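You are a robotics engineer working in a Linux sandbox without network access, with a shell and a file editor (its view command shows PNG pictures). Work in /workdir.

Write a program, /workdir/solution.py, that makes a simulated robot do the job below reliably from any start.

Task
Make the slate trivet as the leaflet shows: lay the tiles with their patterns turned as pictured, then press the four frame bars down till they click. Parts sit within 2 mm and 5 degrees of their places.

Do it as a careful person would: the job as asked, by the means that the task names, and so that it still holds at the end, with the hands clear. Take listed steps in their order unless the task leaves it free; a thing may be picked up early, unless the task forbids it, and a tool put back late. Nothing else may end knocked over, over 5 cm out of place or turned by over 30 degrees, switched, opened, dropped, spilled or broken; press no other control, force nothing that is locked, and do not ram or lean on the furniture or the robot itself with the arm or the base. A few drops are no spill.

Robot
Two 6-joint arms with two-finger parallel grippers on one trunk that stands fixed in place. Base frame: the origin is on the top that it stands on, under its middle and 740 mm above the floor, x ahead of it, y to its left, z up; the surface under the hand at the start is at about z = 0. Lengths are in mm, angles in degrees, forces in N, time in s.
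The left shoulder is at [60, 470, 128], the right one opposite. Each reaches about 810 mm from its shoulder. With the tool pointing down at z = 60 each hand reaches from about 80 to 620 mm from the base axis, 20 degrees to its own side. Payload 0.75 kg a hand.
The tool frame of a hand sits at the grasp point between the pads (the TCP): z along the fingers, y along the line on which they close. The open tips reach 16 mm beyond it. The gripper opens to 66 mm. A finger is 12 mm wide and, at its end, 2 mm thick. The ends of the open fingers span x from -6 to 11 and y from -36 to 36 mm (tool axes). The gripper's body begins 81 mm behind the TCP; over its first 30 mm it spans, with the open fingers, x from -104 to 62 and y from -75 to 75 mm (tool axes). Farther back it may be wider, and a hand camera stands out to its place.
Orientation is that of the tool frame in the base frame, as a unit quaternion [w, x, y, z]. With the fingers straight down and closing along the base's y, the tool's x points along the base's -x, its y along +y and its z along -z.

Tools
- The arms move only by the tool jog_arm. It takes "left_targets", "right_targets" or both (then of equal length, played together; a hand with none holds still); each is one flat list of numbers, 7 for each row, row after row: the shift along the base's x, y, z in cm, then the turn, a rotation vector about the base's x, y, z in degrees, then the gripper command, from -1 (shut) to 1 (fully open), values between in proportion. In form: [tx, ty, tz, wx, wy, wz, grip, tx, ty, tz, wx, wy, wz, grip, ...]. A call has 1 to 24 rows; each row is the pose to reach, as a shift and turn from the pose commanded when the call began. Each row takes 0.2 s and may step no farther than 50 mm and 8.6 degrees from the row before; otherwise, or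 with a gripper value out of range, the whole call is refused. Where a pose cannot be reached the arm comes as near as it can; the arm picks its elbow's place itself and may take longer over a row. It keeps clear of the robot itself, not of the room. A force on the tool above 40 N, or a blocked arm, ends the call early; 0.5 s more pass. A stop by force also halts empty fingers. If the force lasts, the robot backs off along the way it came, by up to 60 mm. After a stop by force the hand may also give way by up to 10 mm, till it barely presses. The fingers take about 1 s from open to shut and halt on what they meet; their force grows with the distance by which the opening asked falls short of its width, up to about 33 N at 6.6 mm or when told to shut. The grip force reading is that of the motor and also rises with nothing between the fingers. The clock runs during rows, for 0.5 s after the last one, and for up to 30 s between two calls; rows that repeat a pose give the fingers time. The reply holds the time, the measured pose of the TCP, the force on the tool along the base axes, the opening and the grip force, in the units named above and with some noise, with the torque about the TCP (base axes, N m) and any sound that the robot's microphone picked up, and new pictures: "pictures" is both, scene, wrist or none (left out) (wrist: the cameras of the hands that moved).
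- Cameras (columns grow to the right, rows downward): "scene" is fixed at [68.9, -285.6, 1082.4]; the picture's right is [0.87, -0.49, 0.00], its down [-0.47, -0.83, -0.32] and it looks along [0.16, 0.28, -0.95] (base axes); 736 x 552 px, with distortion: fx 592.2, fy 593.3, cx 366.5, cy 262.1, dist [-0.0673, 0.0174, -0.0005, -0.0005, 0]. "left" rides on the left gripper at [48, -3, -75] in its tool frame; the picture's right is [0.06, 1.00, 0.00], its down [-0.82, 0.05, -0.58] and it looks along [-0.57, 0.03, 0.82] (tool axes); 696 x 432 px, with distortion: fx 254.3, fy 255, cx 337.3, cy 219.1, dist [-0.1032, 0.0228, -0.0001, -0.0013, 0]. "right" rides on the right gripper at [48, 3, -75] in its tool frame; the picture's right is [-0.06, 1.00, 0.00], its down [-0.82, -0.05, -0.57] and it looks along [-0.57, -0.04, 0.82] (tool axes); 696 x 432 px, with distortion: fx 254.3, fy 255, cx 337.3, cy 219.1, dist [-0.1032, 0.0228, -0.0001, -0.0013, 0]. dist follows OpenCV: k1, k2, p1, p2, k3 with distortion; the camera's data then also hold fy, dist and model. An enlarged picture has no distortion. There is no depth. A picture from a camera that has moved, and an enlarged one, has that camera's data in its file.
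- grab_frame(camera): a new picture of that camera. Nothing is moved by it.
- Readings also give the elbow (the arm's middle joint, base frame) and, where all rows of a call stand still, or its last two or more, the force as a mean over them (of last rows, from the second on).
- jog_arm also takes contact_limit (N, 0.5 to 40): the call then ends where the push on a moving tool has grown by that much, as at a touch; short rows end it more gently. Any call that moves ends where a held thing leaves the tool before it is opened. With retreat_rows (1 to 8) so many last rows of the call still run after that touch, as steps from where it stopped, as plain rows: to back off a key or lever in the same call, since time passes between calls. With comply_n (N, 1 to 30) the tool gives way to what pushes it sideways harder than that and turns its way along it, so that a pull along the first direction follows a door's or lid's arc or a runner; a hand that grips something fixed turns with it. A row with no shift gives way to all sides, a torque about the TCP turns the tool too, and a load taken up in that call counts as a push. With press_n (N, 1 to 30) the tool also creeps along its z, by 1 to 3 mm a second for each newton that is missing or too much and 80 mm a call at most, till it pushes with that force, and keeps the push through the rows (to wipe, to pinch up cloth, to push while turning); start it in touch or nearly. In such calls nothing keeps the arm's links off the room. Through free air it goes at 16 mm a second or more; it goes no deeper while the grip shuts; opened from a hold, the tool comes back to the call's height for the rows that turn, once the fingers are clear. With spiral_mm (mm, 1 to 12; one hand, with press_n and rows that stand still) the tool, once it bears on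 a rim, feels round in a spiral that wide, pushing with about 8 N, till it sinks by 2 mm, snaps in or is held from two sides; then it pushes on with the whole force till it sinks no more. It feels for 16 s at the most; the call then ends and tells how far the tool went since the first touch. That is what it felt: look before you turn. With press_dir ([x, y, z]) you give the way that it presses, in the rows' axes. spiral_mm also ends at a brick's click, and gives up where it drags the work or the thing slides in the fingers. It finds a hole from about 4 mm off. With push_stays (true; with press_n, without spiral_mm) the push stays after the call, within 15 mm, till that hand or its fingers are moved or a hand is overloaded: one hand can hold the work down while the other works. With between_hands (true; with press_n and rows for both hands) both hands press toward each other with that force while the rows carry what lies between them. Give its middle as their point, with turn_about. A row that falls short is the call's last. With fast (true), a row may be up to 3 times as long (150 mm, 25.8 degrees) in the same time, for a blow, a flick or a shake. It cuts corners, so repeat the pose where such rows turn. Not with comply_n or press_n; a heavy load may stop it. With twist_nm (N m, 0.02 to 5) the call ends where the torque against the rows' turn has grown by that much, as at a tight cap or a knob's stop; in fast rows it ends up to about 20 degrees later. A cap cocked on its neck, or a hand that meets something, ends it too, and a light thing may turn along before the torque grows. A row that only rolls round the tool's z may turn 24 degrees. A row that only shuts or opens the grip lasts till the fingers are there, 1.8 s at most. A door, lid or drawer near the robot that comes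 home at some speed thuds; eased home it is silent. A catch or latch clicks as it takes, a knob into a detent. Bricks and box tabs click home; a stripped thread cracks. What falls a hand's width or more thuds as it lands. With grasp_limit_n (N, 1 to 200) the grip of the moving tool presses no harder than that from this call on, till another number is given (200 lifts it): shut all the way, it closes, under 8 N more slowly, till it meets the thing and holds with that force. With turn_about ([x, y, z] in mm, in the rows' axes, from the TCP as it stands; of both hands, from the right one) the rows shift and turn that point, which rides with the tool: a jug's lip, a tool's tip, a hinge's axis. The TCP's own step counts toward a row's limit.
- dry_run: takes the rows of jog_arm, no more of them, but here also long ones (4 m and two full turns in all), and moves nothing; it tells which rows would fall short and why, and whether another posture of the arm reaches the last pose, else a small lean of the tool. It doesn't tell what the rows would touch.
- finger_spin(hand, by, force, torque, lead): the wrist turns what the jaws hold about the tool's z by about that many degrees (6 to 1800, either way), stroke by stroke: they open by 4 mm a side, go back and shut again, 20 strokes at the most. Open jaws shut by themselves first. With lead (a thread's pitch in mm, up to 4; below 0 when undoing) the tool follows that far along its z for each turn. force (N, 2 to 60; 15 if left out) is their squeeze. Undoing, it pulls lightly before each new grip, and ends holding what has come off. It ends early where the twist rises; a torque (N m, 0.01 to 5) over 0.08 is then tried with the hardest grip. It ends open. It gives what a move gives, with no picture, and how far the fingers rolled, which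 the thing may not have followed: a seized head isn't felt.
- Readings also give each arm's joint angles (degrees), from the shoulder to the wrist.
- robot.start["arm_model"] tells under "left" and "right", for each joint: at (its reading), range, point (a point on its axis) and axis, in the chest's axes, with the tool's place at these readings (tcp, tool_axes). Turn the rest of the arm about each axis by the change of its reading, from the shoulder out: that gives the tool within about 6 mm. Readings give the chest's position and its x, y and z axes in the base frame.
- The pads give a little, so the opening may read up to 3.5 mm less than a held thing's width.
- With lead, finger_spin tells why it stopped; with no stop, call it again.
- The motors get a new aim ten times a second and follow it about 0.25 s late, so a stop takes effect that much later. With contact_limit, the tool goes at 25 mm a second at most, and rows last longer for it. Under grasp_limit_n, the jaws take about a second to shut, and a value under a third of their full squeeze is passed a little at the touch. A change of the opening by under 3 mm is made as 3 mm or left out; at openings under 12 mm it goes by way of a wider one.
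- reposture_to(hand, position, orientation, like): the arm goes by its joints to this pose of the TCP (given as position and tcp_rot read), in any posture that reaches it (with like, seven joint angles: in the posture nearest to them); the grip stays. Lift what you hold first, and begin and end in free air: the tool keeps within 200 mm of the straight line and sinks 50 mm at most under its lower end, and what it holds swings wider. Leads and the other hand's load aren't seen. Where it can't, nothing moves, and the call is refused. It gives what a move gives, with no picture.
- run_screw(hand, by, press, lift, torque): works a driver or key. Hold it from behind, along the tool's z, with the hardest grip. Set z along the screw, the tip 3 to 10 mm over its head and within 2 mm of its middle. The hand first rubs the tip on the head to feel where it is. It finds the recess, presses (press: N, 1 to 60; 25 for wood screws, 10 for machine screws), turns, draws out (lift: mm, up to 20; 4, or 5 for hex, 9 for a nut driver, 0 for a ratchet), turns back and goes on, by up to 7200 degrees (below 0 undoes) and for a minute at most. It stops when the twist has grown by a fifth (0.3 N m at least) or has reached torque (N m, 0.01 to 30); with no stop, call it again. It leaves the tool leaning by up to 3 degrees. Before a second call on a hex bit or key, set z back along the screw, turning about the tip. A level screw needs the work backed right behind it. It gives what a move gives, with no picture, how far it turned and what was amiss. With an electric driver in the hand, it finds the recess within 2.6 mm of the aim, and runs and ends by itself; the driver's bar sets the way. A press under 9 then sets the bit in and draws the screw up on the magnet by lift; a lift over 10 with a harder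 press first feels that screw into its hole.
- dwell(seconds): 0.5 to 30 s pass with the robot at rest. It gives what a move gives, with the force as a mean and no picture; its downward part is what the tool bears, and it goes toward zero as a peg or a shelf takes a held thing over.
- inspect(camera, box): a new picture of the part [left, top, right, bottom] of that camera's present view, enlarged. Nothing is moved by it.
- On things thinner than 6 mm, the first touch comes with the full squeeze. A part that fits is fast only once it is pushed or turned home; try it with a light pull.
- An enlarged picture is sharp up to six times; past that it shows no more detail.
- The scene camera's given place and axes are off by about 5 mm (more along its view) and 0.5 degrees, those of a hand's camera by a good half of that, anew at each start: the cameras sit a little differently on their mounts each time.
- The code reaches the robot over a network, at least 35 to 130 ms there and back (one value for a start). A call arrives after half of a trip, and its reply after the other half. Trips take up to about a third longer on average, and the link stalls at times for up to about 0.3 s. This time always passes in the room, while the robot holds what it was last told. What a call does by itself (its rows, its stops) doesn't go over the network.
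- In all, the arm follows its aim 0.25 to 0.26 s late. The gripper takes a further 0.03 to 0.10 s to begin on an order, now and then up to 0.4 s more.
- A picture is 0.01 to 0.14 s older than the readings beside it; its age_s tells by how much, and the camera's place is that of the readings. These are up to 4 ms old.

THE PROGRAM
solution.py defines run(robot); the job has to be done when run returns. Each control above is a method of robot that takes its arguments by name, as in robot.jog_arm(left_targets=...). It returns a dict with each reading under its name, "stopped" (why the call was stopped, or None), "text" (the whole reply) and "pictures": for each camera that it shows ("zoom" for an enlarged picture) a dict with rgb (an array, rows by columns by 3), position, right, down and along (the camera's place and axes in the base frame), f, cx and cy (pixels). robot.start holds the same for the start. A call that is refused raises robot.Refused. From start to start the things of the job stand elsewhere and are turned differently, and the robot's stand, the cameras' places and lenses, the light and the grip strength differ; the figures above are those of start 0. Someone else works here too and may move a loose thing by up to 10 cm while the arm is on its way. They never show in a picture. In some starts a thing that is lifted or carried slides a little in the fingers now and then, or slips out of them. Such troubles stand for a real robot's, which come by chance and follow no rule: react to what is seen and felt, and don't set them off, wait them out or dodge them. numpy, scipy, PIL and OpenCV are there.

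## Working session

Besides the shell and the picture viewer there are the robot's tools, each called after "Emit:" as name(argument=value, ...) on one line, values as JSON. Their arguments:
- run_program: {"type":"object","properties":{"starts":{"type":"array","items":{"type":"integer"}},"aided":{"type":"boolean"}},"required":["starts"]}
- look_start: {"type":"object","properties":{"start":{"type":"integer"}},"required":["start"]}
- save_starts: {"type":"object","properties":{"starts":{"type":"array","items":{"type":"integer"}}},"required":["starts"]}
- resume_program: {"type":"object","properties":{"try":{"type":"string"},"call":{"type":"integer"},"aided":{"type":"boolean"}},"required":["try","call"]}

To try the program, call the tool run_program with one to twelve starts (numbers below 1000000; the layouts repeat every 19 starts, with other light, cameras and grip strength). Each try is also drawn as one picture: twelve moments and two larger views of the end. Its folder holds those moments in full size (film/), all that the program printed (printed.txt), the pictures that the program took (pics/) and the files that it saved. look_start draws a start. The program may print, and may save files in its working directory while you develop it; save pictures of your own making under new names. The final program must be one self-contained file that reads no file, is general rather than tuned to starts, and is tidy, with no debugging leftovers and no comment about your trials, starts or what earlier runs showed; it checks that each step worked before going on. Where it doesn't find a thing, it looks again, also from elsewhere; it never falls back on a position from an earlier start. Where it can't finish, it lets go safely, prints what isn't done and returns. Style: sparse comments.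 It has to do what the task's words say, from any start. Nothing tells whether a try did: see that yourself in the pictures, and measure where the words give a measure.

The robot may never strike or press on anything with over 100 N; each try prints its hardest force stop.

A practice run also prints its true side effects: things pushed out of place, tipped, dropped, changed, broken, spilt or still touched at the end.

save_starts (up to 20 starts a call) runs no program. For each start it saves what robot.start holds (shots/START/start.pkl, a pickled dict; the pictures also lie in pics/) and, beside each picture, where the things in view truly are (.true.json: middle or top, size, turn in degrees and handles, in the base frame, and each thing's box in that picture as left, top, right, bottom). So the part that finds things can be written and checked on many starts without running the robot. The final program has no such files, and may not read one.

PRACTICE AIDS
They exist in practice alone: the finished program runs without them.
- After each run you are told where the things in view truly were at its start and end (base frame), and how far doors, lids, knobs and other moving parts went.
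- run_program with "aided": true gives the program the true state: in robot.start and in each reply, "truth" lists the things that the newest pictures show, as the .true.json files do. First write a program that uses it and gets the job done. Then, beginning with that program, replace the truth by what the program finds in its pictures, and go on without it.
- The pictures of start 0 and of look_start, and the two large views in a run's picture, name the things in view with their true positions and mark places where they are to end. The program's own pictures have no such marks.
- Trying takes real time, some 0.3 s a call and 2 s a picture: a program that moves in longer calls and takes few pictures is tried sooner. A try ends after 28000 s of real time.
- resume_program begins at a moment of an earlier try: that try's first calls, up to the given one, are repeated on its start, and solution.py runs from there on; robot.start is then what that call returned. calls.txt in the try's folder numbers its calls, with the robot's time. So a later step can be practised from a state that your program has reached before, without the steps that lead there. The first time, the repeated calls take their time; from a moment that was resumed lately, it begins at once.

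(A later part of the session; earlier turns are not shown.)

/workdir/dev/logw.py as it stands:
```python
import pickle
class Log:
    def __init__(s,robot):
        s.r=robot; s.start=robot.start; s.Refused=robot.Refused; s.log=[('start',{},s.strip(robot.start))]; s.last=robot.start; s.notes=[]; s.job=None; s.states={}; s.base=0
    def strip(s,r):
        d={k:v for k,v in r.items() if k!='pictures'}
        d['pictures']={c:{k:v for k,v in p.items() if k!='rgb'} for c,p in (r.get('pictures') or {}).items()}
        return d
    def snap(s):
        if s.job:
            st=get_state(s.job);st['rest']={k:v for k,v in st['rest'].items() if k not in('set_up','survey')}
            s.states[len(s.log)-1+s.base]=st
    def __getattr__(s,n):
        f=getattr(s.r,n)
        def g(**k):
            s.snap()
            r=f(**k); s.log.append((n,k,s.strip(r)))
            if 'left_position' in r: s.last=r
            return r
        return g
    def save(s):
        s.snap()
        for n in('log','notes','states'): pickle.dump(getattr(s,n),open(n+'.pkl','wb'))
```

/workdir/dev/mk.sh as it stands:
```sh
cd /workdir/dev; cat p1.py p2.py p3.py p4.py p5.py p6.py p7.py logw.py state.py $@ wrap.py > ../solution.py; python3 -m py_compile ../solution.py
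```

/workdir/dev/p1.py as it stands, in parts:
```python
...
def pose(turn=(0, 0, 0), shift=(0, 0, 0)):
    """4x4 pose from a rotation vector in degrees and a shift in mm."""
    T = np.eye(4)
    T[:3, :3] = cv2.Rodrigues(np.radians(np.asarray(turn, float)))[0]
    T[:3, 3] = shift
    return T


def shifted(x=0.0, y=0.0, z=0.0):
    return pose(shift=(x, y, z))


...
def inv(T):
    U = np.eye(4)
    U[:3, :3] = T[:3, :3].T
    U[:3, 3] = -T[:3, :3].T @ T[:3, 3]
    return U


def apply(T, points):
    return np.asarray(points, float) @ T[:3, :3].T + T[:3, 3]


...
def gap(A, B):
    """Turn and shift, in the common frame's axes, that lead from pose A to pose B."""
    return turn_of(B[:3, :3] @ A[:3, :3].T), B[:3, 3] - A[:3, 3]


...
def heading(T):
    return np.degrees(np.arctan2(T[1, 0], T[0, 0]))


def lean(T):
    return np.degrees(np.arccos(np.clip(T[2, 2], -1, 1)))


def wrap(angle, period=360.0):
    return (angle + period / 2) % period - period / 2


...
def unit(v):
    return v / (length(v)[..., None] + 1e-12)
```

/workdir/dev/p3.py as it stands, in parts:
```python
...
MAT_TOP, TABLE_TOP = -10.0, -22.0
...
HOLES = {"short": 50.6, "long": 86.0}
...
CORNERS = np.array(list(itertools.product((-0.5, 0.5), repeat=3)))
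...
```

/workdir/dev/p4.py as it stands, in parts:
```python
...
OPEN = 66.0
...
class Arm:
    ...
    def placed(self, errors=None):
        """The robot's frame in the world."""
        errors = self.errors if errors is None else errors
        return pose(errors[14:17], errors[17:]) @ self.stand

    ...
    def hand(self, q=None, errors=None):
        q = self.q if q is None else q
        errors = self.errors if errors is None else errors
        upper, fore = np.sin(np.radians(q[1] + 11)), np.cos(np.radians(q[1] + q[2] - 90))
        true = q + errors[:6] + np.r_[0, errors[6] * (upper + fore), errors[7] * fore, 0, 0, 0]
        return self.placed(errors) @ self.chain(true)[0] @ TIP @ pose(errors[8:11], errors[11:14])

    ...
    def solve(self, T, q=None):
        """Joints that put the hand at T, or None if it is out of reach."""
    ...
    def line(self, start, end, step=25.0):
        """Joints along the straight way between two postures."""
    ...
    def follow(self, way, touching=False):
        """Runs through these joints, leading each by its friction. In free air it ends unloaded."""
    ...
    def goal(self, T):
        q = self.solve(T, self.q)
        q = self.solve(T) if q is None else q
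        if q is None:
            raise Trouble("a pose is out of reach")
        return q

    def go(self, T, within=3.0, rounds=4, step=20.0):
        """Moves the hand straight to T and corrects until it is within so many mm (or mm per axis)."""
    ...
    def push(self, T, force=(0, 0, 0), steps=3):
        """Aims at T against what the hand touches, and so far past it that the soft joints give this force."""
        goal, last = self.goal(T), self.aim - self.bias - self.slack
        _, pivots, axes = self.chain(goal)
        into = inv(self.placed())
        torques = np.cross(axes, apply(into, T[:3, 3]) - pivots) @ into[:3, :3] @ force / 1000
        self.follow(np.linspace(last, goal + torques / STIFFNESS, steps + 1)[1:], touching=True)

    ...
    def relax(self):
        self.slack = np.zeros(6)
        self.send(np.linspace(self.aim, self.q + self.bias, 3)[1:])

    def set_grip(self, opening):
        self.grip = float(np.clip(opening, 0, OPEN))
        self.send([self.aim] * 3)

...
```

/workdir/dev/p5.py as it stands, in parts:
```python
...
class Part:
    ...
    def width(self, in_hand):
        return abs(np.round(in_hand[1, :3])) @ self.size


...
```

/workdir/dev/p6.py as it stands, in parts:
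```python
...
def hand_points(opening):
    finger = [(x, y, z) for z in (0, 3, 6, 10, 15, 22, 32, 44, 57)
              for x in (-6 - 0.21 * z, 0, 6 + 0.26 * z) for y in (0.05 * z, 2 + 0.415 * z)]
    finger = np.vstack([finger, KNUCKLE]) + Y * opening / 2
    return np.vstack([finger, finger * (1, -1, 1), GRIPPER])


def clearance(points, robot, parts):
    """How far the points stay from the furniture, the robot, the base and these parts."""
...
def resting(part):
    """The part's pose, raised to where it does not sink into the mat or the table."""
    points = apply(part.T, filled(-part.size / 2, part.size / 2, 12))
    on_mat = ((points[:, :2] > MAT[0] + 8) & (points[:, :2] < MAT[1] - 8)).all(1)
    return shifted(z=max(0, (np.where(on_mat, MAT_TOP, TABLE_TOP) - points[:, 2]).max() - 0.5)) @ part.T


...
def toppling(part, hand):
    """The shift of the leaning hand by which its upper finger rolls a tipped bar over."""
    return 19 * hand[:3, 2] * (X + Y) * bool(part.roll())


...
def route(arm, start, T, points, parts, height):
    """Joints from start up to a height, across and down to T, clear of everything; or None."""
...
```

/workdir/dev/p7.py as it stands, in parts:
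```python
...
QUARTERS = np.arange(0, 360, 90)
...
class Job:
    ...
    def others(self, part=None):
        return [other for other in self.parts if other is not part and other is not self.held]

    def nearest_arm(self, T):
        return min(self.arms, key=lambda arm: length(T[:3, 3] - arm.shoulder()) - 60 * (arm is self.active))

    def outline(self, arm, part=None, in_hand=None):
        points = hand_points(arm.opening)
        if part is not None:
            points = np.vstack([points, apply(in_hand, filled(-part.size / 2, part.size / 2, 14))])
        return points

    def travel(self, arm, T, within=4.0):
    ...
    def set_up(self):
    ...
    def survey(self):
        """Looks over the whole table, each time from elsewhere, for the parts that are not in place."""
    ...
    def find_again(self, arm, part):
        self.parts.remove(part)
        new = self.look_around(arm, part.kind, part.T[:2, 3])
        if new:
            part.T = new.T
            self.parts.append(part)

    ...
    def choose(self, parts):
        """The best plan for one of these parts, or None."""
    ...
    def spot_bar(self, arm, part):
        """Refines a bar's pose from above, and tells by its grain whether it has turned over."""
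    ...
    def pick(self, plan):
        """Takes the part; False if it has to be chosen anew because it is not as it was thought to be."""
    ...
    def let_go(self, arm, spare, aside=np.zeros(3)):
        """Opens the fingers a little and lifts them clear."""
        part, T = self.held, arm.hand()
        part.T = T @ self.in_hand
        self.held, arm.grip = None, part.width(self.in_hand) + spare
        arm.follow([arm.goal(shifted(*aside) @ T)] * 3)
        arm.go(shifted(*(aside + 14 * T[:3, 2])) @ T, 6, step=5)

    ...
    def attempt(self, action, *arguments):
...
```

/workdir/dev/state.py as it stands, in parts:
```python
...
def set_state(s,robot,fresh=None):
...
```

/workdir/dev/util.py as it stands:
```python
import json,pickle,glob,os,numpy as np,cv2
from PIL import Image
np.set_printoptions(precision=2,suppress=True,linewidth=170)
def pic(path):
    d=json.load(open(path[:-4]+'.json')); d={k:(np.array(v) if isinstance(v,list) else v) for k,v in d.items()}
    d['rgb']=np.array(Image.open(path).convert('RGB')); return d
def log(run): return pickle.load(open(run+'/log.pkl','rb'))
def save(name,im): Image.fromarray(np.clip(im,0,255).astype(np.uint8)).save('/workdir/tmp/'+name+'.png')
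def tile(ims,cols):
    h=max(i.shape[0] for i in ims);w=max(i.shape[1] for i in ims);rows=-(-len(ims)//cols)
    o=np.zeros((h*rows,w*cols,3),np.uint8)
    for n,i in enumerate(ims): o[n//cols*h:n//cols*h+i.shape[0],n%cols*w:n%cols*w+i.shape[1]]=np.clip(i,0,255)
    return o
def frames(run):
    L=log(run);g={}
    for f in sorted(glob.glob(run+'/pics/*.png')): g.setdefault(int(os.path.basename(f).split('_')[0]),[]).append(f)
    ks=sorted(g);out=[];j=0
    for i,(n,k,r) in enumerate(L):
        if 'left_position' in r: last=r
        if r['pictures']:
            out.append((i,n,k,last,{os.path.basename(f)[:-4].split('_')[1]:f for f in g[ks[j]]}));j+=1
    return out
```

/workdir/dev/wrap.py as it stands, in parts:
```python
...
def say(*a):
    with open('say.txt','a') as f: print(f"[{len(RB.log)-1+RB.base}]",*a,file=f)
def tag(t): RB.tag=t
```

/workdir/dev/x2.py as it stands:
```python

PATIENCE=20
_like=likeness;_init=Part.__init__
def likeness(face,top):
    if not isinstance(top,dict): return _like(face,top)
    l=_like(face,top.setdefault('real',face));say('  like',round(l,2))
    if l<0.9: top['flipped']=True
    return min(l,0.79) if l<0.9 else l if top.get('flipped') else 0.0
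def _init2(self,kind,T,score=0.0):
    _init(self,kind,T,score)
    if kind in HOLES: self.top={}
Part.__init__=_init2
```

```bash
cd /workdir/dev; cat lib.py res.py pl.py tx9.py; cd ../runs; for s in 39 41 50 45; do grep -n -B4 -A3 "no clear way\|can be reached" 021_start$s/say.txt | cut -c1-200; done; tail -30 021_start39/say.txt | cut -c1-200
```

```text
from util import *
for f in ('p1','p2','p3','p4','p5','p6','p7','state'):
    if os.path.exists(f'/workdir/dev/{f}.py'): exec(compile(open(f'/workdir/dev/{f}.py').read(),f+'.py','exec'))
def show(v,f,rgb=None):
    a=np.clip(v.rgb,0,255).astype(np.uint8).copy() if rgb is None else rgb
    if not hasattr(f,'dbg'): return a
    pieces,near=f.dbg[0],f.dbg[6]
    for uv,n in zip(v.pixels(apply(f.T,pieces[:,:3])),near):
        cv2.circle(a,(int(uv[0]*16),int(uv[1]*16)),20,(0,0,255) if n>.15 else (255,0,0),-1,cv2.LINE_AA,4)
    return a
class Fake:
    def __init__(s,i): s.start=pickle.load(open(f'/workdir/shots/{i}/start.pkl','rb'))
def truth(i):
    t={}
    for f in glob.glob(f'/workdir/shots/{i%19}/pics/*.true.json'):
        for a in json.load(open(f))['things']: t[(a['name'],tuple(a['centre']))]=a
    return list(t.values())
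def views(run,want=None):
    run=run if os.path.isdir(run) else glob.glob(f'/workdir/runs/{int(run):03d}_*')[0]
    F={f[0]:f for f in frames(run)};out=[]
    for n in pickle.load(open(run+'/notes.pkl','rb')):
        if not isinstance(n,dict) or 'index' not in n: continue
        tag=n['tag'][0] if isinstance(n['tag'],tuple) else n['tag']
        if want and tag not in want: continue
        f=F[n['index']];v=View(pic(list(f[4].values())[0]));v.pose=n['pose'];v.q=n['q'];v.n=n;v.file=list(f[4].values())[0]
        for g in finger_shapes(n['opening']): v.cover(apply(inv(n['eye']),g),0.012*v.focal[0])
        out.append(v)
    return out
def half(a,k=2): return cv2.resize(np.clip(a,0,255).astype(np.uint8),None,fx=1/k,fy=1/k,interpolation=cv2.INTER_AREA)
NAMES={'corner tile':'corner','rust tile':'rust','gray tile':'gray','half sun tile':'sun','long frame bar':'long','short frame bar':'short'}
def say(*a): print(*a)
def tag(t): pass
import sys,glob,pickle,base64
d='/workdir/runs/'+sys.argv[1];s=pickle.load(open(d+'/states.pkl','rb'))[int(sys.argv[2])]
open('/workdir/dev/R.py','w').write(f'\nRESUME_CALL={sys.argv[2]}\nRESUME={base64.b64encode(pickle.dumps(s))!r}\n');print(d)
from lib import *
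import time,sys
BASES={i:spot_base(View(Fake(i).start['pictures']['scene']))[:3,3] for i in range(19)}
def job(i):
    j=Job(Fake(i));b=BASES[i];b=np.array([round((b[0]-281)/50)*50+281,round(b[1]/50)*50,22.])
    for a in j.arms: a.stand=shifted(*-b)
    for t in truth(i):
        k=NAMES[t['name']];c=t['centre']-b;yaw=t['yaw']+90*(k=='short');T=pose(Z*yaw,c)
        if t['tilt']==90: T=T@pose(X*90);T=T if T[:3,2]@off_the_mat(c[:2])>0 else T@pose(X*180)
        elif t['tilt']:
            o=np.r_[c[:2]-np.clip(c[:2],MAT[0]+20,MAT[1]-20),0];h=unit(np.cross(Z,o))
            if k in HOLES:
                al=T[:3,0];ac=T[:3,1];p=min(t['tilt'],abs(np.degrees(np.arcsin((t['centre'][2]-6)/SIZES[k][0]*2))))
                h=unit(ac*np.sign(ac@h)*p+al*np.sign(al@h)*np.sqrt(max(t['tilt']**2-p*p,0)))
            T=about(c,h*t['tilt'])@T
        j.parts.append(Part(k,T))
    return j,b
if __name__=='__main__':
  for i in map(int,sys.argv[1:]):
    j,b=job(i);t0=time.time();out=[]
    for kind in SIZES:
        for _ in range(7):
            loose=[p for p in j.parts if p.kind==kind and not p.place]
            if not loose: break
            try: cost,part,arm,grasp,op,place,target=j.choose(loose)
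            except TypeError as e: out.append(f'FAIL({kind} {[(p.T[:3,3].round(),round(lean(p.T))) for p in loose]})');break
            j.active=arm
            if place: part.place,place.part,part.T=place,part,target
            else: part.T=pose(Z*heading(target),(*target[:2,3],MAT_TOP+part.size[2]/2))
            out.append(f"{kind[:2]}{arm.side[0].upper()}{cost:.0f}"+(f"/{lean(target@grasp):.0f}" if lean(target@grasp)>1 else '')+('' if place else '*')+('n' if op<part.width(inv(grasp))+8 else ''))
    print(i,b[:2],f'{time.time()-t0:.0f}s',' '.join(out),flush=True)
from lib import *
exec(open('x2.py').read())
run='/workdir/runs/020_start24';S=pickle.load(open(run+'/states.pkl','rb'))
g={}
for v in views(run,('pick','check')):
    i=v.n['index']
    if i in (632,659,672,688,712,747,802,773,829):
        j=set_state(S[i],None);p=min((p for p in j.parts if p.kind in HOLES and not p.place),key=lambda p:length(v.pixels(apply(inv(v.pose),p.T[:3,3]))-v.size/2))
        s=identify(v,bar_guesses(p.T[:2,3],heading(p.T),p.size[0]),j.others(p));g[i]=read_grain(v,s);print(i,s.kind,s.roll(),(g[i]!=0).mean())
for a,b in ((632,659),(672,688),(688,712),(632,672),(747,773),(802,829),(747,802)): print(a,b,_like(g[a],g[b]))
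import time
for call in (629,667,744,798):
    j=set_state(S[call],None)
    for p in j.parts:
        if p.kind in HOLES and not p.place:
            T=p.T
            for roll in (180,90):
                p.T=pose(Z*heading(T),T[:3,3])@pose(X*roll);p.T=resting(p);t=time.time();b=j.choose([p])
                print(call,p.kind,T[:2,3],roll,b and (b.arm.side,round(b.cost,1),b.target[:3,3],round(heading(b.target)),turn_of(b.grasp).round(),b.grasp[0,3]),round(time.time()-t,1))
            p.T=T
613-[1021] TAKE long right 7.3 [-156.77  -78.64   -3.83] 180 grasp [   0. -180.    0.] [-89.  -0.   0.] 28.0 to [-150.    -80.      0.31] False
614-[1025]   like 1.0
615-[1025]   like 1.0
616-[1025] GRAIN long 0.0
617:[1025] TROUBLE there is no clear way
618-[1028] found again long [-157.02  -79.49   -3.26] [ 0.14 -0.38] 3 72
619-[1028] TAKE long left 0.9 [-157.02  -79.49   -3.26] 3 grasp [  0.   0. 180.] [83. -0.  0.] 28.0 to [-88.45   0.     6.  ] True
620-[1033]   like 1.0
122-[239]   part rust 0.99 37 [-0.31  1.82 -0.05 -0.09  0.53 -0.25] [0.81 1.47 0.25 0.08 0.09 0.35]
123-[239] SEAT rust [52. 26.] [-0.85  0.51  0.06] [-0.01  0.29 -1.36] [-1.51 -1.93 -0.8  -1.22]
124-[239] TAKE rust right 11.0 [ 128.99 -268.05  -13.75] 16 grasp [ 15.69  15.69 -89.  ] [-0. -6.  1.] 59.0 to [-52. -26.   5.] True
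125-[245]   part rust 1.0 28 [-0.    1.42 -0.22 -0.72  3.5   5.62] [1.61 1.45 0.23 0.08 0.07 0.31]
126:[245] TROUBLE there is no clear way
127-[250] found again rust [ 128.91 -264.93  -11.61] [ 0.64 -0.38] 16 35
128-[250] TAKE rust right 19.7 [ 128.91 -264.93  -11.61] 16 grasp [  0. -30.   0.] [-6.   0.   1.5] 59.0 to [ -70. -180.   -5.] False
129-[252]   part rust 0.89 37 [ 0.11 -0.11 -0.2   0.87  0.47  2.18] [0.6  0.32 0.35 0.32 0.08 0.28]
120-[225]   base 0.99 136 [ 0.15  0.1  -0.1  -0.59 -0.8  -0.14] [0.15 0.17 0.05 0.18 0.13 0.14]
121-[225]   part rust 1.0 37 [ 1.48  0.28 -0.09 -0.15  0.5   1.36] [0.54 1.07 0.26 0.07 0.11 0.32]
122-[225] SEAT rust [-52.  26.] [-0.18  0.52 -0.05] [ 0.3  -0.26  0.23] [ 0.52  0.37  0.09 -0.07]
123-[225] TAKE rust right 10.7 [ 109.01 -185.66   -5.93] 1 grasp [-31.26   0.   177.27] [-6.  0.  1.] 59.0 to [ 52. -26.   5.] True
124:[227] TROUBLE there is no clear way
125-[230] found again rust [ 107.13 -186.98   -4.92] [-1.88 -1.33] 3 35
126-[230] TAKE rust right 8.0 [ 107.13 -186.98   -4.92] 3 grasp [  0. -20.   0.] [-6.  0.  1.] 59.0 to [ 52. -26.   5.] True
127-[232]   part rust 1.0 37 [1.08 2.2  0.24 0.73 0.74 0.47] [0.69 0.35 0.32 0.25 0.08 0.33]
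575-[988]   down 180 [ 0.68 -0.11 -0.18  3.45  0.84  1.54] [ 0.4 -0.4  0.5]
576-[991] TAKE long left 6.3 [-134.62  -38.     -2.  ] 90 grasp [ -0.   127.28 127.28] [-89.    2.5  -0. ] 23.0 to [-130.    -40.      0.19] False
577-[998] found again long [-142.27   59.23   -4.  ] [-7.65 97.22] 2 48
578-[1025] survey 16 Counter()
579:[1025] TROUBLE no long piece can be reached
580-[1026] TAKE long left 0.8 [-141.15   57.2    -3.73] 10 grasp [0. 0. 0.] [-83.   0.   0.] 28.0 to [-88.45   0.     6.  ] True
581-[1029]   like 1.0
582-[1029]   like 1.0
[1519]   part corner 0.97 50 [-0.12 -1.69  0.13 -0.54  0.31  0.87] [0.59 1.01 0.23 0.08 0.11 0.31]
[1521]   base 0.95 177 [ 0.12  0.18 -0.02  0.06  0.12  0.25] [0.15 0.18 0.06 0.17 0.1  0.18]
[1521]   part corner 0.99 50 [-1.16  1.85 -0.34  0.23  0.1  -0.35] [0.93 0.53 0.22 0.11 0.07 0.29]
[1521] SEAT corner [-52.  78.] [-0.92 -1.34  0.04] [-0.31  0.3   0.18] [-0.77  0.35 -0.    1.13]
[1523]   base 0.96 221 [-0.22 -0.21 -0.01  0.33 -0.37  0.02] [0.13 0.11 0.04 0.11 0.08 0.1 ]
[1523]   part gray 1.0 37 [-0.91  0.19 -0.03 -0.01  0.14  0.48] [0.57 1.11 0.27 0.07 0.11 0.31]
[1525]   base 1.0 209 [ 0.02  0.03  0.04  1.08 -0.45 -0.15] [0.14 0.1  0.04 0.09 0.13 0.13]
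[1525]   part gray 0.99 37 [-0.7  -1.34 -0.41 -0.19 -0.44  0.27] [1.1  0.6  0.26 0.12 0.08 0.34]
[1525] SEAT gray [ 0. 78.] [-0.57  0.03 -0.21] [-0.28  0.18 -0.3 ] [-0.05 -0.52 -0.07 -0.55]
[1527]   base 0.99 112 [0.16 0.09 0.05 0.63 0.02 0.24] [0.22 0.18 0.07 0.14 0.18 0.18]
[1527]   part corner 1.0 50 [-0.66  0.24  0.04 -0.14  0.03  0.13] [0.94 0.5  0.2  0.1  0.07 0.29]
[1529]   base 0.92 153 [-0.32 -0.19 -0.04  0.92 -0.64 -0.37] [0.15 0.16 0.06 0.15 0.1  0.17]
[1529]   part corner 1.0 50 [ 0.25  0.05 -0.01  0.07  0.44  0.57] [0.49 0.87 0.21 0.07 0.11 0.28]
[1529] SEAT corner [52. 78.] [-0.96  0.6  -0.08] [ 0.55 -0.31 -0.33] [-0.98 -0.18 -0.48  0.33]
[1531]   base 1.0 190 [ 0.11  0.3   0.02 -0.44 -0.75  0.03] [0.12 0.17 0.05 0.15 0.1  0.15]
[1531]   part rust 1.0 37 [-1.26  0.36  0.    0.03 -0.08  0.83] [0.6  1.17 0.26 0.07 0.1  0.31]
[1533]   base 1.0 176 [-0.09 -0.01  0.02 -0.49 -0.71 -0.42] [0.1  0.17 0.04 0.12 0.11 0.09]
[1533]   part rust 0.99 37 [ 1.42  0.35 -0.08  0.11 -0.1  -0.74] [1.11 0.56 0.26 0.12 0.07 0.32]
[1533] SEAT rust [-52.  26.] [-1.01  0.14  0.07] [0.16 0.21 0.09] [ 0.57 -0.28  0.45 -0.4 ]
[1539]   base 1.0 128 [-0.29  0.07 -0.05  0.84 -0.19  0.5 ] [0.19 0.17 0.06 0.12 0.15 0.18]
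[1539]   part gray 0.99 37 [-0.48 -1.13  0.    0.03  0.    0.5 ] [1.14 0.58 0.24 0.09 0.07 0.28]
[1542]   base 0.99 164 [ 0.24 -0.28 -0.04  0.4  -0.25 -0.34] [0.17 0.09 0.04 0.11 0.13 0.09]
[1542]   part gray 0.99 37 [-0.66  0.84 -0.11  0.04  0.   -0.42] [0.59 1.16 0.25 0.08 0.1  0.31]
[1542] SEAT gray [  0. -78.] [-0.66 -1.14 -0.13] [0.47 0.42 0.21] [ 0.01 -0.55  0.97  0.41]
[1544]   base 0.95 86 [ 0.2  -0.19  0.09  0.77 -0.18  0.5 ] [0.23 0.19 0.1  0.19 0.2  0.16]
[1544]   part corner 0.99 50 [-0.44 -0.51  0.1  -0.09  0.13  0.51] [0.98 0.5  0.2  0.1  0.07 0.28]
[1547]   base 0.97 36 [ 0.    0.34 -0.06  1.04  0.15  1.13] [0.41 0.29 0.09 0.21 0.34 0.35]
[1547]   part corner 0.99 50 [ 0.32  1.35 -0.18 -0.09 -0.07  0.07] [0.51 0.99 0.19 0.07 0.09 0.28]
[1547] SEAT corner [ 52. -78.] [ 0.03  0.35 -0.  ] [0.52 0.43 0.29] [0.12 0.42 0.15 0.45]
[1549] END
```

```bash
cd /workdir/dev; cat > ty1.py <<'E'
from lib import *
def why(j,arm,T):
    pts=j.outline(arm,j.held,j.in_hand)
    def raised(P,q=None,height=50):
        for z in np.linspace(height, 22 + (height - 36) / 2, 4):
            q2=arm.solve(shifted(z=max(0, z - P[2, 3])) @ P, q)
            if q2 is not None: return q2
    end,first,last=arm.solve(T),raised(arm.hand(),arm.q),raised(T)
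    print(' end',end,'first',first,'last',last,'q',arm.q)
    if end is None or last is None: return
    print(' rooms',[round(clearance(apply(arm.hand(q),pts),arm.placed(),j.others()),1) for q in arm.line(first,last)])
np.set_printoptions(precision=1,suppress=True,linewidth=170)
S=pickle.load(open('/workdir/runs/021_start39/states.pkl','rb'))
j=set_state(S[1383],None);a=j.active;print(a.side,a.hand()[:3,3],heading(a.hand()),a.placed()[:3,3])
why(j,a,a.placed()@a.rest)
print(route(a,a.q,a.placed()@a.rest,j.outline(a),j.others(),50) is not None)
r=j.arms[1]
p=[p for p in j.parts if not p.place][0];print(p.T[:3,3],heading(p.T))
yaws = sorted(heading(p.T) + QUARTERS[1::2], key=lambda yaw: abs(wrap(yaw + 40 * r.sign)))+ [0, -90 * r.sign]
for back, pitch, yaw in itertools.product((0, 40, 80), (0, -15), yaws):
    aim = pose(Z * yaw, (*p.T[:2,3], 0)) @ pose(Y * pitch) @ shifted(10 - 0.12 * 105 - back, 0, 105)
    print(back,pitch,round(yaw),r.solve(aim),clearance(apply(aim, hand_points(OPEN)), r.placed(), []))
E
python3 ty1.py
```

```text
left [-174.8 -102.6  138.6] -44.97222633887339 [-291.3   -1.   -21.5]
 end [ 10.  -27.2 114.8   1.9  94.8   9. ] first [87.1 40.6 39.  -7.9 92.1 40.4] last [ 10.  -27.2 114.8   1.9  94.8   9. ] q [87.1 40.6 39.  -7.9 92.1 40.4]
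 rooms [np.float64(-1.1), np.float64(-4.4), np.float64(-10.3), np.float64(-3.9), np.float64(0.4), np.float64(11.7), np.float64(27.6), np.float64(45.8), np.float64(65.0), np.float64(85.0), np.float64(105.5), np.float64(126.5), np.float64(114.9), np.float64(99.2), np.float64(84.8), np.float64(72.1), np.float64(61.5), np.float64(53.6), np.float64(48.8), np.float64(44.0), np.float64(39.2), np.float64(38.2), np.float64(40.9)]
False
[-142.4 -142.3   -3.2] 89.161329289274
0 0 359 [ 76.9  -1.8 108.9  -0.6  71.3  75.9] 60.53285439055732
0 0 179 [  77.9   -1.5  108.6   -0.9   71.2 -103.1] 32.24633653811438
0 0 0 [ 76.9  -1.8 108.9  -0.6  71.3  75. ] 60.25745660474999
0 0 90 [ 77.3  -1.1 108.1  -0.8  71.5 -14.5] 32.9850146611807
0 -15 359 [ 91.   -2.6 111.9 -16.4  70.1  95.1] 26.138995928257735
0 -15 179 [  65.2    3.7  104.2   13.1   77.  -119.4] 71.13878116906152
0 -15 0 [ 91.   -2.8 112.2 -16.5  69.9  94.3] 27.57173471933877
0 -15 90 [ 73.3 -15.2 125.3   4.5  54.1 -21. ] 70.71079868232542
40 0 359 [ 83.6  -2.9 110.3  -0.6  71.1  82.6] 33.64545709496204
40 0 179 [  71.5    0.4  106.4   -0.9   71.6 -109.4] 58.34863480404803
40 0 0 [ 83.6  -3.  110.4  -0.6  71.   81.7] 34.40114726632656
40 0 90 [ 75.6  -8.2 116.2  -0.8  70.5 -16.2] 58.15209766090244
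40 -15 359 [ 97.6  -1.3 112.5 -16.3  70.  101.9] 23.652430598101645
40 -15 179 [  60.     7.4  101.3   12.4   77.3 -124.5] 77.84360616836967
40 -15 0 [ 97.6  -1.6 112.9 -16.4  69.7 101.2] 23.70286719337134
40 -15 90 [ 70.4 -21.6 133.1   5.4  53.  -24.4] 67.33225871109946
80 0 359 [ 90.5  -3.2 110.6  -0.6  71.   89.4] 23.853029889693453
80 0 179 [  65.6    2.9  103.2   -0.9   72.2 -115.4] 91.85055769817491
80 0 0 [ 90.5  -3.4 110.9  -0.6  71.   88.6] 26.025341536610277
80 0 90 [ 73.4 -15.4 123.4  -0.8  70.4 -18.4] 88.13919966503585
80 -15 359 [104.    0.7 112.1 -16.   69.9 108.4] 5.842898843161144
80 -15 179 [  55.2   11.7   97.5   11.7   77.9 -129.1] 67.49084436426884
80 -15 0 [104.1   0.4 112.6 -16.   69.7 107.7] 7.706689351716342
80 -15 90 [ 66.5 -28.4 140.3   6.6  53.  -28.9] 29.423294395205545
```

```bash
cd /workdir/runs/021_start38; ls film; ls pics | wc -l; ls pics | grep scene | head; cat /workdir/dev/util.py; cat /workdir/dev/x1.py | head -40
```

```text
00_0s.png
01_75s.png
02_187s.png
03_382s.png
04_731s.png
05_1008s.png
06_1248s.png
07_1718s.png
08_2380s.png
09_2933s.png
10_3438s.png
11_3819s.png
604
000_scene.json
000_scene.png
import json,pickle,glob,os,numpy as np,cv2
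from PIL import Image
np.set_printoptions(precision=2,suppress=True,linewidth=170)
def pic(path):
    d=json.load(open(path[:-4]+'.json')); d={k:(np.array(v) if isinstance(v,list) else v) for k,v in d.items()}
    d['rgb']=np.array(Image.open(path).convert('RGB')); return d
def log(run): return pickle.load(open(run+'/log.pkl','rb'))
def save(name,im): Image.fromarray(np.clip(im,0,255).astype(np.uint8)).save('/workdir/tmp/'+name+'.png')
def tile(ims,cols):
    h=max(i.shape[0] for i in ims);w=max(i.shape[1] for i in ims);rows=-(-len(ims)//cols)
    o=np.zeros((h*rows,w*cols,3),np.uint8)
    for n,i in enumerate(ims): o[n//cols*h:n//cols*h+i.shape[0],n%cols*w:n%cols*w+i.shape[1]]=np.clip(i,0,255)
    return o
def frames(run):
    L=log(run);g={}
    for f in sorted(glob.glob(run+'/pics/*.png')): g.setdefault(int(os.path.basename(f).split('_')[0]),[]).append(f)
    ks=sorted(g);out=[];j=0
    for i,(n,k,r) in enumerate(L):
        if 'left_position' in r: last=r
        if r['pictures']:
            out.append((i,n,k,last,{os.path.basename(f)[:-4].split('_')[1]:f for f in g[ks[j]]}));j+=1
    return out

def grasps(part):
    hole=HOLES[part.kind]
    return [((pitch/13)**2, pose(Z*yaw)@pose(Y*pitch,(o,0,abs(pitch)/20))) for yaw in (0,180) for o in (3-hole,hole+3) for pitch in (-10,0,10)]
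def trial(j,part,place,N):
    for _ in range(4):
        plan=next(filter(j.passable,[p for p in j.options(part) if p.place is place]))
        if not j.pick(plan): continue
        arm,target=plan.arm,plan.target
        try: j.travel(arm,shifted(z=34)@target@inv(j.in_hand));break
        except Trouble as e: print(e);j.busy=part;j.recover()
    span = 2 * HOLES[place.kind]
    holes = np.array([X, -X]) * span / 2 - Z * part.size[2] / 2
    hole = holes[abs(apply(j.in_hand, holes)[:, 0] + 10).argmin()]
    peg, base = apply(target, hole), np.eye(4)
    tipped = np.degrees(9 / span) * unit(np.cross(Z, peg - target[:3, 3]))
    radial = unit((peg - arm.shoulder()) * (X + Y));tang=np.cross(Z,radial)
    def hand_at(shift, turn=tipped): return base @ about(peg, turn, shift) @ target @ inv(j.in_hand)
    def off(): return apply(inv(base) @ arm.hand() @ j.in_hand, hole) - peg
    def f(): o=off();return f'({o@radial:.1f} {o@tang:.1f} {o[2]:.1f} {arm.force[2]:.0f}N)'
    rng=np.random.default_rng(0)
    print(part.kind,arm.side,place.T[:2,3])
    for n in range(N):
        arm.go(hand_at(25*Z),3,step=8)
        base=j.aim_held(arm,WIDE);e=np.r_[rng.normal(size=2)*1.2,0];s=f'{n%4} {apply(j.in_hand,hole)} '
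        arm.push(hand_at(20*Z+e))
        for h in (16.5,13.5): arm.ease(hand_at(h*Z+e))
        s+=f()
        if n%4==0:
            arm.push(hand_at(6.5*Z+e),steps=4);s+=' > '+f()
            for r0,r1 in ((2,3.5),(3.5,5)):
                if off()[2]<7.5: break
                a=np.radians(np.arange(16)*60.);r=np.linspace(r0,r1,16)
                way=[arm.goal(hand_at(5.5*Z+e+k*(radial*np.cos(b)+tang*np.sin(b)))) for b,k in zip(a,r)]+[arm.goal(hand_at(5.5*Z+e))]
                arm.follow(way,touching=True);s+=' ~ '+f()
        else:
            r=j.robot.jog_arm(**{arm.side+'_targets':[0,0,0,0,0,0,arm.grip/33-1]*6},press_n=2,spiral_mm=4)
            q0=arm.q;arm.read(r);arm.aim=arm.aim+arm.q-q0
            if r['stopped']: arm.aim, arm.slack, arm.bias = arm.q, np.zeros(6), np.zeros(6)
            s+=' S '+f()+str(r['stopped'])[24:90]+' '+str(r['time_s'])+('' if r['stopped'] else r['text'][-250:])
```

View /workdir/runs/021_start38/film.png

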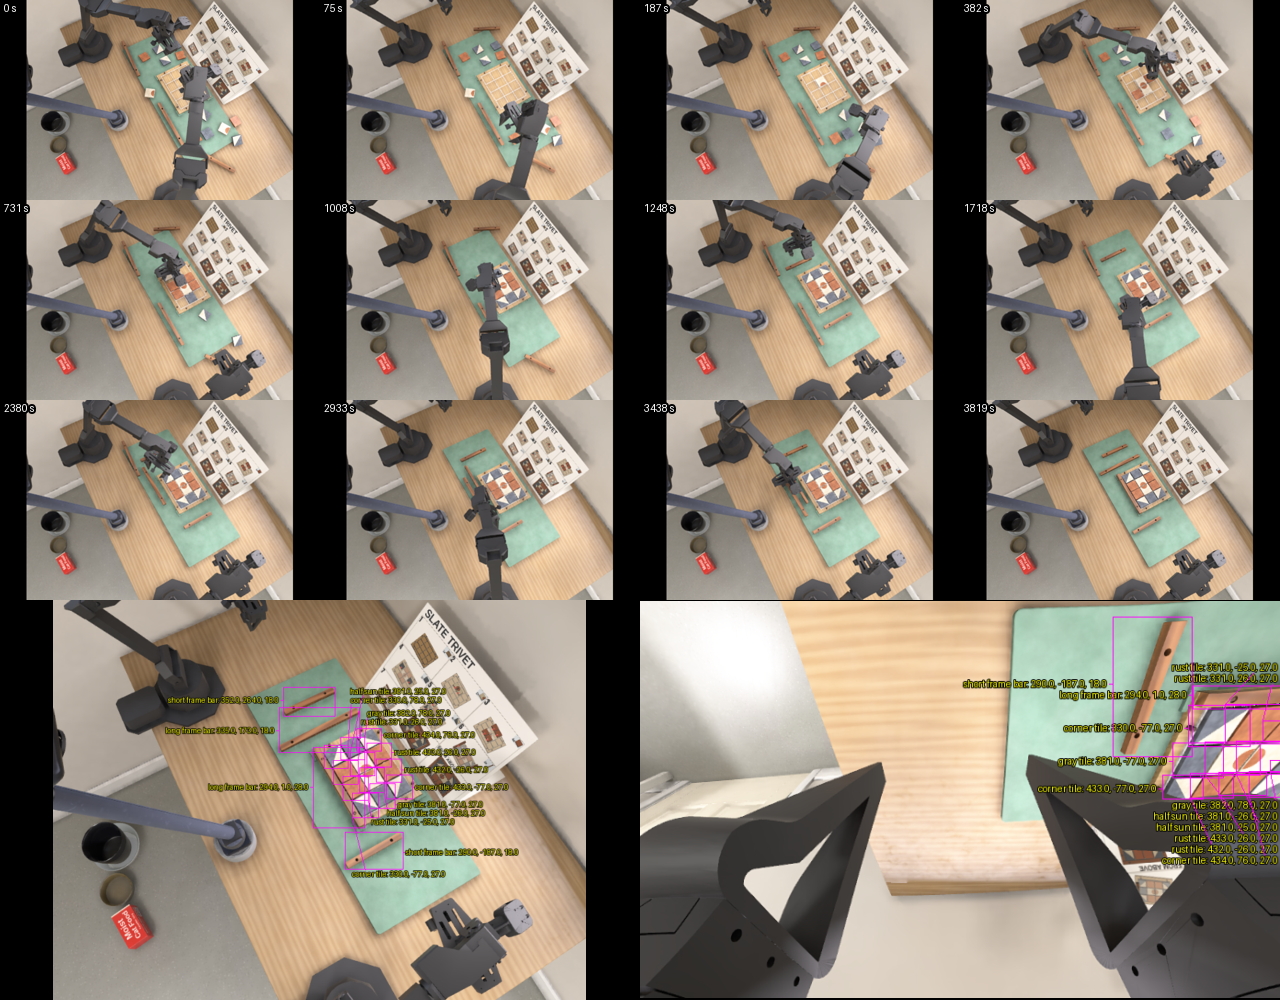

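```bash
cd /workdir/dev; python3 - <<'E'
from ed import *
import inspect,ed
print(inspect.getsource(ed))
E
cat > x3.py <<'E'

VAR=dict(theta=47,depth=6.0,open=3,mode=0)
_grasps=grasps
def grasps(part):
    out=_grasps(part)
    if abs(part.roll())==180:
        out=[(c,shifted(z=VAR['depth']-6)@g) for c,g in out]
    return out
def likeness(a,b): return 1.0
def put_down(self, arm, target):
    tag("down")
    part, roll = self.held, self.held.roll()
    if abs(roll)==180:
        T=target@pose(X*-np.sign(roll)*(VAR['theta']-47))
        target=shifted(z=MAT_TOP - apply(T, CORNERS * part.size)[:, 2].min()) @ T
    T=target @ inv(self.in_hand)
    away = toppling(part, T)
    self.travel(arm, shifted(z=28) @ T)
    arm.go(shifted(z=8) @ T, 2, step=8)
    say("  above", roll, lean(T), np.r_[gap(T, arm.hand())], arm.force)
    arm.push(shifted(z=-2) @ T,steps=5)
    say("  pushed", roll, np.r_[gap(T, arm.hand())], arm.force)
    if abs(roll)==180 and VAR.get('pic'): self.robot.grab_frame(camera='scene')
    arm.relax()
    say("  down", roll, np.r_[gap(T, arm.hand())], arm.force)
    spare=VAR['open'] if abs(roll)==180 else 3
    if roll:
        arm.set_grip(part.width(self.in_hand) + spare)
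        say("  opened", arm.opening, np.r_[gap(T, arm.hand())], arm.force)
    if abs(roll)==180 and VAR['mode']==1:
        arm.follow([arm.goal(shifted(*(unit(away)*4-Z))@arm.hand())]*2)
        spare=4
    if abs(roll)==180 and VAR['mode']==2: away=away*0.3
    self.let_go(arm, spare if roll else 9, away)
    flat = pose(Z * heading(part.T), (*part.T[:2, 3], MAT_TOP))
    part.T = shifted(*away / 2) @ flat @ pose(X * (roll - 90 * np.sign(roll)))
    part.T = resting(part)
Job.put_down=put_down
VARS=[dict(theta=60,depth=6,open=3,mode=2,pic=1),dict(theta=47,depth=9,open=1,mode=1,pic=0),dict(theta=53,depth=8,open=1,mode=1),dict(theta=57,depth=6,open=2,mode=0),dict(theta=63,depth=5,open=3,mode=2)]
def experiment(j):
    j.set_up();j.survey();done=0
    for n in range(40):
        if done>=10: break
        bars=[p for p in j.parts if p.kind in HOLES and not p.roll()%180]
        k=done%len(VARS);VAR.update(VARS[k]);j.failed=[]
        try:
            part=bars[n%len(bars)]
            if not j.spot_bar(j.nearest_arm(part.T),part) or part.roll()%180: continue
            part.top=None
            if part.roll()==0: part.T=part.T@pose(X*180)
            plan=j.choose([part])
            if plan is None:
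                part.T=part.T@pose(X*180);continue
            j.busy=part;sb=j.spot_bar;j.spot_bar=lambda a,p:True
            try: ok=j.pick(plan)
            finally: del j.spot_bar
            if not ok: continue
            j.put_down(plan.arm,plan.target);was=part.T
            ok=j.spot_bar(plan.arm,part)
            if not ok: j.find_again(plan.arm,part)
            print('V',k,part.kind,plan.arm.side,plan.target[:2,3].round(),'ok' if part.roll()%180 else 'FLAT',ok,(part.T[:3,3]-was[:3,3]).round(1));done+=1
            say('RESULT',k,part.roll())
            if part.roll()%180:
                plan=j.choose([part])
                if plan and j.pick(plan): j.put_down(plan.arm,plan.target)
        except Trouble as e:
            say('TROUBLE',e)
            any(j.attempt(j.recover) for _ in range(3))
    j.attempt(j.park)
E
sh mk.sh x3.py
```

```text
def sub(f,a,b,n=1):
    f='/workdir/dev/'+f;s=open(f).read(); assert a in s,(f,a); open(f,'w').write(s.replace(a,b,n))
def between(f,a,b,new):
    f='/workdir/dev/'+f;s=open(f).read(); i=s.index(a); k=s.index(b,i+1) if b else len(s); open(f,'w').write(s[:i]+new+s[k:])
```

Emit:
run_program(starts=[38,41,40,49], aided=false)

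```text
start 38: the program crashed; ended at 617 s after 234 calls; force stops 4, the hardest at 43 N; side effects: none; picture: runs/022_start38/film.png
truly, at the start (base frame, mm): corner tile middle [373.0, 180.0, 17.0], turned 2.0 degrees; rust tile middle [283.0, 257.0, 17.0], turned -176.0 degrees; rust tile middle [293.0, -262.0, 17.0], turned -88.0 degrees; corner tile middle [396.0, -187.0, 17.0], turned 114.0 degrees; gray tile middle [474.0, 236.0, 17.0], turned 91.0 degrees; half sun tile middle [442.0, -292.0, 17.0], turned -59.0 degrees; half sun tile middle [209.0, 52.0, 17.0], turned -37.0 degrees; gray tile middle [356.0, -272.0, 17.0], turned -90.0 degrees; corner tile middle [467.0, -371.0, 15.0], turned 74.0 degrees; rust tile middle [464.0, 169.0, 17.0], turned 79.0 degrees; rust tile middle [516.0, -288.0, 11.0], turned -1.0 degrees; corner tile middle [373.0, 262.0, 17.0], turned -86.0 degrees; long frame bar middle [212.0, 289.0, 18.0], turned -94.0 degrees; long frame bar middle [223.0, -140.0, 18.0], turned -90.0 degrees; short frame bar middle [487.0, 363.0, 18.0], turned -116.0 degrees; short frame bar middle [333.0, -419.0, 13.0], turned 32.0 degrees
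truly, at the end (base frame, mm): corner tile middle [380.0, 174.0, 17.0], turned 1.0 degrees; rust tile middle [283.0, 257.0, 17.0], turned -176.0 degrees; rust tile middle [293.0, -262.0, 17.0], turned -88.0 degrees; corner tile middle [396.0, -187.0, 17.0], turned 114.0 degrees; gray tile middle [474.0, 236.0, 17.0], turned 91.0 degrees; half sun tile middle [442.0, -292.0, 17.0], turned -59.0 degrees; half sun tile middle [209.0, 52.0, 17.0], turned -37.0 degrees; gray tile middle [356.0, -272.0, 17.0], turned -90.0 degrees; corner tile middle [467.0, -371.0, 15.0], turned 74.0 degrees; rust tile middle [464.0, 169.0, 17.0], turned 79.0 degrees; rust tile middle [516.0, -288.0, 11.0], turned 0.0 degrees; corner tile middle [373.0, 262.0, 17.0], turned -86.0 degrees; long frame bar middle [212.0, 289.0, 18.0], turned -94.0 degrees; long frame bar middle [223.0, -140.0, 18.0], turned -90.0 degrees; short frame bar middle [269.0, 423.0, 6.0], turned -90.0 degrees; short frame bar middle [310.0, -307.0, 18.0], turned 90.0 degrees
Setback: the left arm was stopped: stopped in row 5 (left hand): the force on the tool passed its limit at 43 N (the readings are from after the stop); the commanded pose is now the measured one.
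Setback: the left arm was stopped: stopped in row 7 (left hand): the force on the tool passed its limit at 41 N (the readings are from after the stop); the commanded pose is now the measured one.
Setback: the left arm was stopped: stopped in row 7 (left hand): the force on the tool passed its limit at 40 N (the readings are from after the stop); the commanded pose is now the measured one.
V 0 short right [ -70. -320.] FLAT True [-0.8 12.5  0.2]
Traceback (most recent call last):
  File "solution.py", line 1899, in run
    finally: rb.save()
             ~~~~~~~^^
  File "solution.py", line 1781, in save
    for n in('log','notes','states'): pickle.dump(getattr(s,n),open(n+'.pkl','wb'))
                                      ~~~~~~~~~~~^^^^^^^^^^^^^^^^^^^^^^^^^^^^^^^^^^
AttributeError: Can't get local object 'experiment.<locals>.<lambda>'

start 41: the program crashed; ended at 897 s after 248 calls; force stops 2, the hardest at 47 N; side effects: none; picture: runs/022_start41/film.png
truly, at the start (base frame, mm): corner tile middle [323.0, 130.0, 17.0], turned 2.0 degrees; rust tile middle [243.0, 212.0, 17.0], turned -93.0 degrees; rust tile middle [458.0, -315.0, 13.0], turned -161.0 degrees; corner tile middle [339.0, -232.0, 17.0], turned 2.0 degrees; gray tile middle [403.0, 212.0, 17.0], turned -87.0 degrees; half sun tile middle [242.0, -217.0, 17.0], turned 36.0 degrees; half sun tile middle [243.0, 130.0, 17.0], turned -89.0 degrees; gray tile middle [270.0, -465.0, 5.0], turned -99.0 degrees; rust tile middle [431.0, 145.0, 17.0], turned 77.0 degrees; rust tile middle [428.0, -241.0, 17.0], turned 12.0 degrees; corner tile middle [323.0, 212.0, 17.0], turned -86.0 degrees; long frame bar middle [173.0, 90.0, 18.0], turned -90.0 degrees; long frame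 bar middle [151.0, -200.0, 18.0], turned -91.0 degrees; short frame bar middle [392.0, 289.0, 18.0], turned 75.0 degrees; short frame bar middle [262.0, -385.0, 18.0], turned 88.0 degrees; trivet base middle [331.0, -50.0, 23.0], turned -90.0 degrees
truly, at the end (base frame, mm): corner tile middle [329.0, 128.0, 17.0], turned -2.0 degrees; rust tile middle [243.0, 212.0, 17.0], turned -93.0 degrees; rust tile middle [461.0, -316.0, 13.0], turned -164.0 degrees; corner tile middle [339.0, -232.0, 17.0], turned 2.0 degrees; gray tile middle [403.0, 212.0, 17.0], turned -87.0 degrees; half sun tile middle [242.0, -217.0, 17.0], turned 36.0 degrees; half sun tile middle [226.0, 148.0, 17.0], turned -122.0 degrees; gray tile middle [270.0, -465.0, 5.0], turned -99.0 degrees; corner tile middle [454.0, -392.0, 14.0], turned 0.0 degrees; rust tile middle [431.0, 145.0, 17.0], turned 77.0 degrees; rust tile middle [428.0, -241.0, 17.0], turned 12.0 degrees; corner tile middle [325.0, 212.0, 17.0], turned -85.0 degrees; long frame bar middle [173.0, 108.0, 18.0], turned -90.0 degrees; long frame bar middle [151.0, -200.0, 18.0], turned -91.0 degrees; short frame bar middle [342.0, 273.0, 18.0], turned 89.0 degrees; short frame bar middle [262.0, -385.0, 18.0], turned 88.0 degrees
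Setback: the left arm was stopped: stopped in row 6 (left hand): the force on the tool passed its limit at 45 N (the readings are from after the stop); the commanded pose is now the measured one.
V 0 long left [-150.  180.] ok True [-5.9 -0.1  0.8]
Traceback (most recent call last):
  File "solution.py", line 1899, in run
    finally: rb.save()
             ~~~~~~~^^
  File "solution.py", line 1781, in save
    for n in('log','notes','states'): pickle.dump(getattr(s,n),open(n+'.pkl','wb'))
                                      ~~~~~~~~~~~^^^^^^^^^^^^^^^^^^^^^^^^^^^^^^^^^^
AttributeError: Can't get local object 'experiment.<locals>.<lambda>'

start 40: the program crashed; ended at 755 s after 231 calls; force stops 4, the hardest at 50 N; side effects: none; picture: runs/022_start40/film.png
truly, at the start (base frame, mm): corner tile middle [323.0, 230.0, 17.0], turned 2.0 degrees; rust tile middle [243.0, 312.0, 17.0], turned -93.0 degrees; rust tile middle [411.0, -284.0, 17.0], turned -86.0 degrees; corner tile middle [323.0, -130.0, 17.0], turned -92.0 degrees; gray tile middle [428.0, 317.0, 17.0], turned -111.0 degrees; half sun tile middle [403.0, -212.0, 17.0], turned -178.0 degrees; half sun tile middle [243.0, 230.0, 17.0], turned -89.0 degrees; gray tile middle [243.0, -130.0, 17.0], turned -93.0 degrees; corner tile middle [323.0, -212.0, 17.0], turned 88.0 degrees; rust tile middle [392.0, 232.0, 17.0], turned 112.0 degrees; rust tile middle [403.0, -130.0, 17.0], turned -91.0 degrees; corner tile middle [323.0, 312.0, 17.0], turned -86.0 degrees; long frame bar middle [118.0, 220.0, 6.0], turned 90.0 degrees; long frame bar middle [166.0, -120.0, 18.0], turned 93.0 degrees; short frame bar middle [392.0, 402.0, 18.0], turned -84.0 degrees; short frame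 bar middle [239.0, -313.0, 18.0], turned -110.0 degrees
truly, at the end (base frame, mm): corner tile middle [323.0, 230.0, 17.0], turned 2.0 degrees; rust tile middle [243.0, 312.0, 17.0], turned -93.0 degrees; rust tile middle [411.0, -284.0, 17.0], turned -86.0 degrees; corner tile middle [323.0, -130.0, 17.0], turned -92.0 degrees; gray tile middle [428.0, 317.0, 17.0], turned -111.0 degrees; half sun tile middle [403.0, -212.0, 17.0], turned -178.0 degrees; half sun tile middle [243.0, 230.0, 17.0], turned -89.0 degrees; gray tile middle [243.0, -130.0, 17.0], turned -93.0 degrees; corner tile middle [323.0, -212.0, 17.0], turned 88.0 degrees; rust tile middle [392.0, 232.0, 17.0], turned 112.0 degrees; rust tile middle [403.0, -130.0, 17.0], turned -91.0 degrees; corner tile middle [323.0, 312.0, 17.0], turned -86.0 degrees; long frame bar middle [118.0, 220.0, 6.0], turned 90.0 degrees; long frame bar middle [166.0, -120.0, 18.0], turned 93.0 degrees; short frame bar middle [318.0, 427.0, 6.0], turned -89.0 degrees; short frame bar middle [281.0, -259.0, 18.0], turned -91.0 degrees
Setback: the left arm was stopped: stopped in row 4 (left hand): the force on the tool passed its limit at 44 N (the readings are from after the stop); the commanded pose is now the measured one.
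Setback: the left arm was stopped: stopped in row 5 (left hand): the force on the tool passed its limit at 50 N (the readings are from after the stop); the commanded pose is now the measured one.
Setback: the left arm was stopped: stopped in row 5 (left hand): the force on the tool passed its limit at 44 N (the readings are from after the stop); the commanded pose is now the measured one.
V 0 short right [ -50. -320.] FLAT True [-1.4 10.1 -1.8]
Traceback (most recent call last):
  File "solution.py", line 1899, in run
    finally: rb.save()
             ~~~~~~~^^
  File "solution.py", line 1781, in save
    for n in('log','notes','states'): pickle.dump(getattr(s,n),open(n+'.pkl','wb'))
                                      ~~~~~~~~~~~^^^^^^^^^^^^^^^^^^^^^^^^^^^^^^^^^^
AttributeError: Can't get local object 'experiment.<locals>.<lambda>'

start 49: the program crashed; ended at 784 s after 200 calls; force stops 0; side effects: none; picture: runs/022_start49/film.png
truly, at the start (base frame, mm): corner tile middle [373.0, 180.0, 17.0], turned 2.0 degrees; rust tile middle [202.0, 300.0, 17.0], turned 177.0 degrees; rust tile middle [360.0, -271.0, 17.0], turned -13.0 degrees; corner tile middle [402.0, -194.0, 17.0], turned 93.0 degrees; gray tile middle [453.0, 262.0, 17.0], turned -87.0 degrees; half sun tile middle [480.0, -261.0, 17.0], turned 113.0 degrees; half sun tile middle [286.0, 259.0, 17.0], turned -158.0 degrees; gray tile middle [300.0, -397.0, 5.0], turned 75.0 degrees; corner tile middle [432.0, -391.0, 11.0], turned 18.0 degrees; rust tile middle [498.0, 184.0, 16.0], turned 176.0 degrees; rust tile middle [477.0, -184.0, 17.0], turned -127.0 degrees; corner tile middle [373.0, 262.0, 17.0], turned -86.0 degrees; long frame bar middle [223.0,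 140.0, 18.0], turned -90.0 degrees; long frame bar middle [190.0, -144.0, 16.0], turned -98.0 degrees; short frame bar middle [466.0, 374.0, 16.0], turned 55.0 degrees; short frame bar middle [375.0, -335.0, 18.0], turned -90.0 degrees
truly, at the end (base frame, mm): corner tile middle [373.0, 180.0, 17.0], turned 2.0 degrees; rust tile middle [202.0, 300.0, 17.0], turned 177.0 degrees; rust tile middle [360.0, -271.0, 17.0], turned -14.0 degrees; corner tile middle [402.0, -194.0, 17.0], turned 93.0 degrees; gray tile middle [453.0, 262.0, 17.0], turned -87.0 degrees; half sun tile middle [480.0, -261.0, 17.0], turned 113.0 degrees; half sun tile middle [286.0, 259.0, 17.0], turned -158.0 degrees; gray tile middle [300.0, -397.0, 5.0], turned 75.0 degrees; corner tile middle [431.0, -392.0, 11.0], turned 18.0 degrees; rust tile middle [498.0, 184.0, 16.0], turned 176.0 degrees; rust tile middle [477.0, -184.0, 17.0], turned -127.0 degrees; corner tile middle [373.0, 262.0, 17.0], turned -86.0 degrees; long frame bar middle [223.0, 140.0, 18.0], turned -90.0 degrees; long frame bar middle [189.0, -143.0, 16.0], turned -98.0 degrees; short frame bar middle [393.0, 310.0, 18.0], turned 91.0 degrees; short frame bar middle [375.0, -335.0, 18.0], turned -90.0 degrees
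V 0 short left [ 10. 320.] FLAT True [  0.7 -10.4  -1.2]
Traceback (most recent call last):
  File "solution.py", line 1899, in run
    finally: rb.save()
             ~~~~~~~^^
  File "solution.py", line 1781, in save
    for n in('log','notes','states'): pickle.dump(getattr(s,n),open(n+'.pkl','wb'))
                                      ~~~~~~~~~~~^^^^^^^^^^^^^^^^^^^^^^^^^^^^^^^^^^
AttributeError: Can't get local object 'experiment.<locals>.<lambda>'
```

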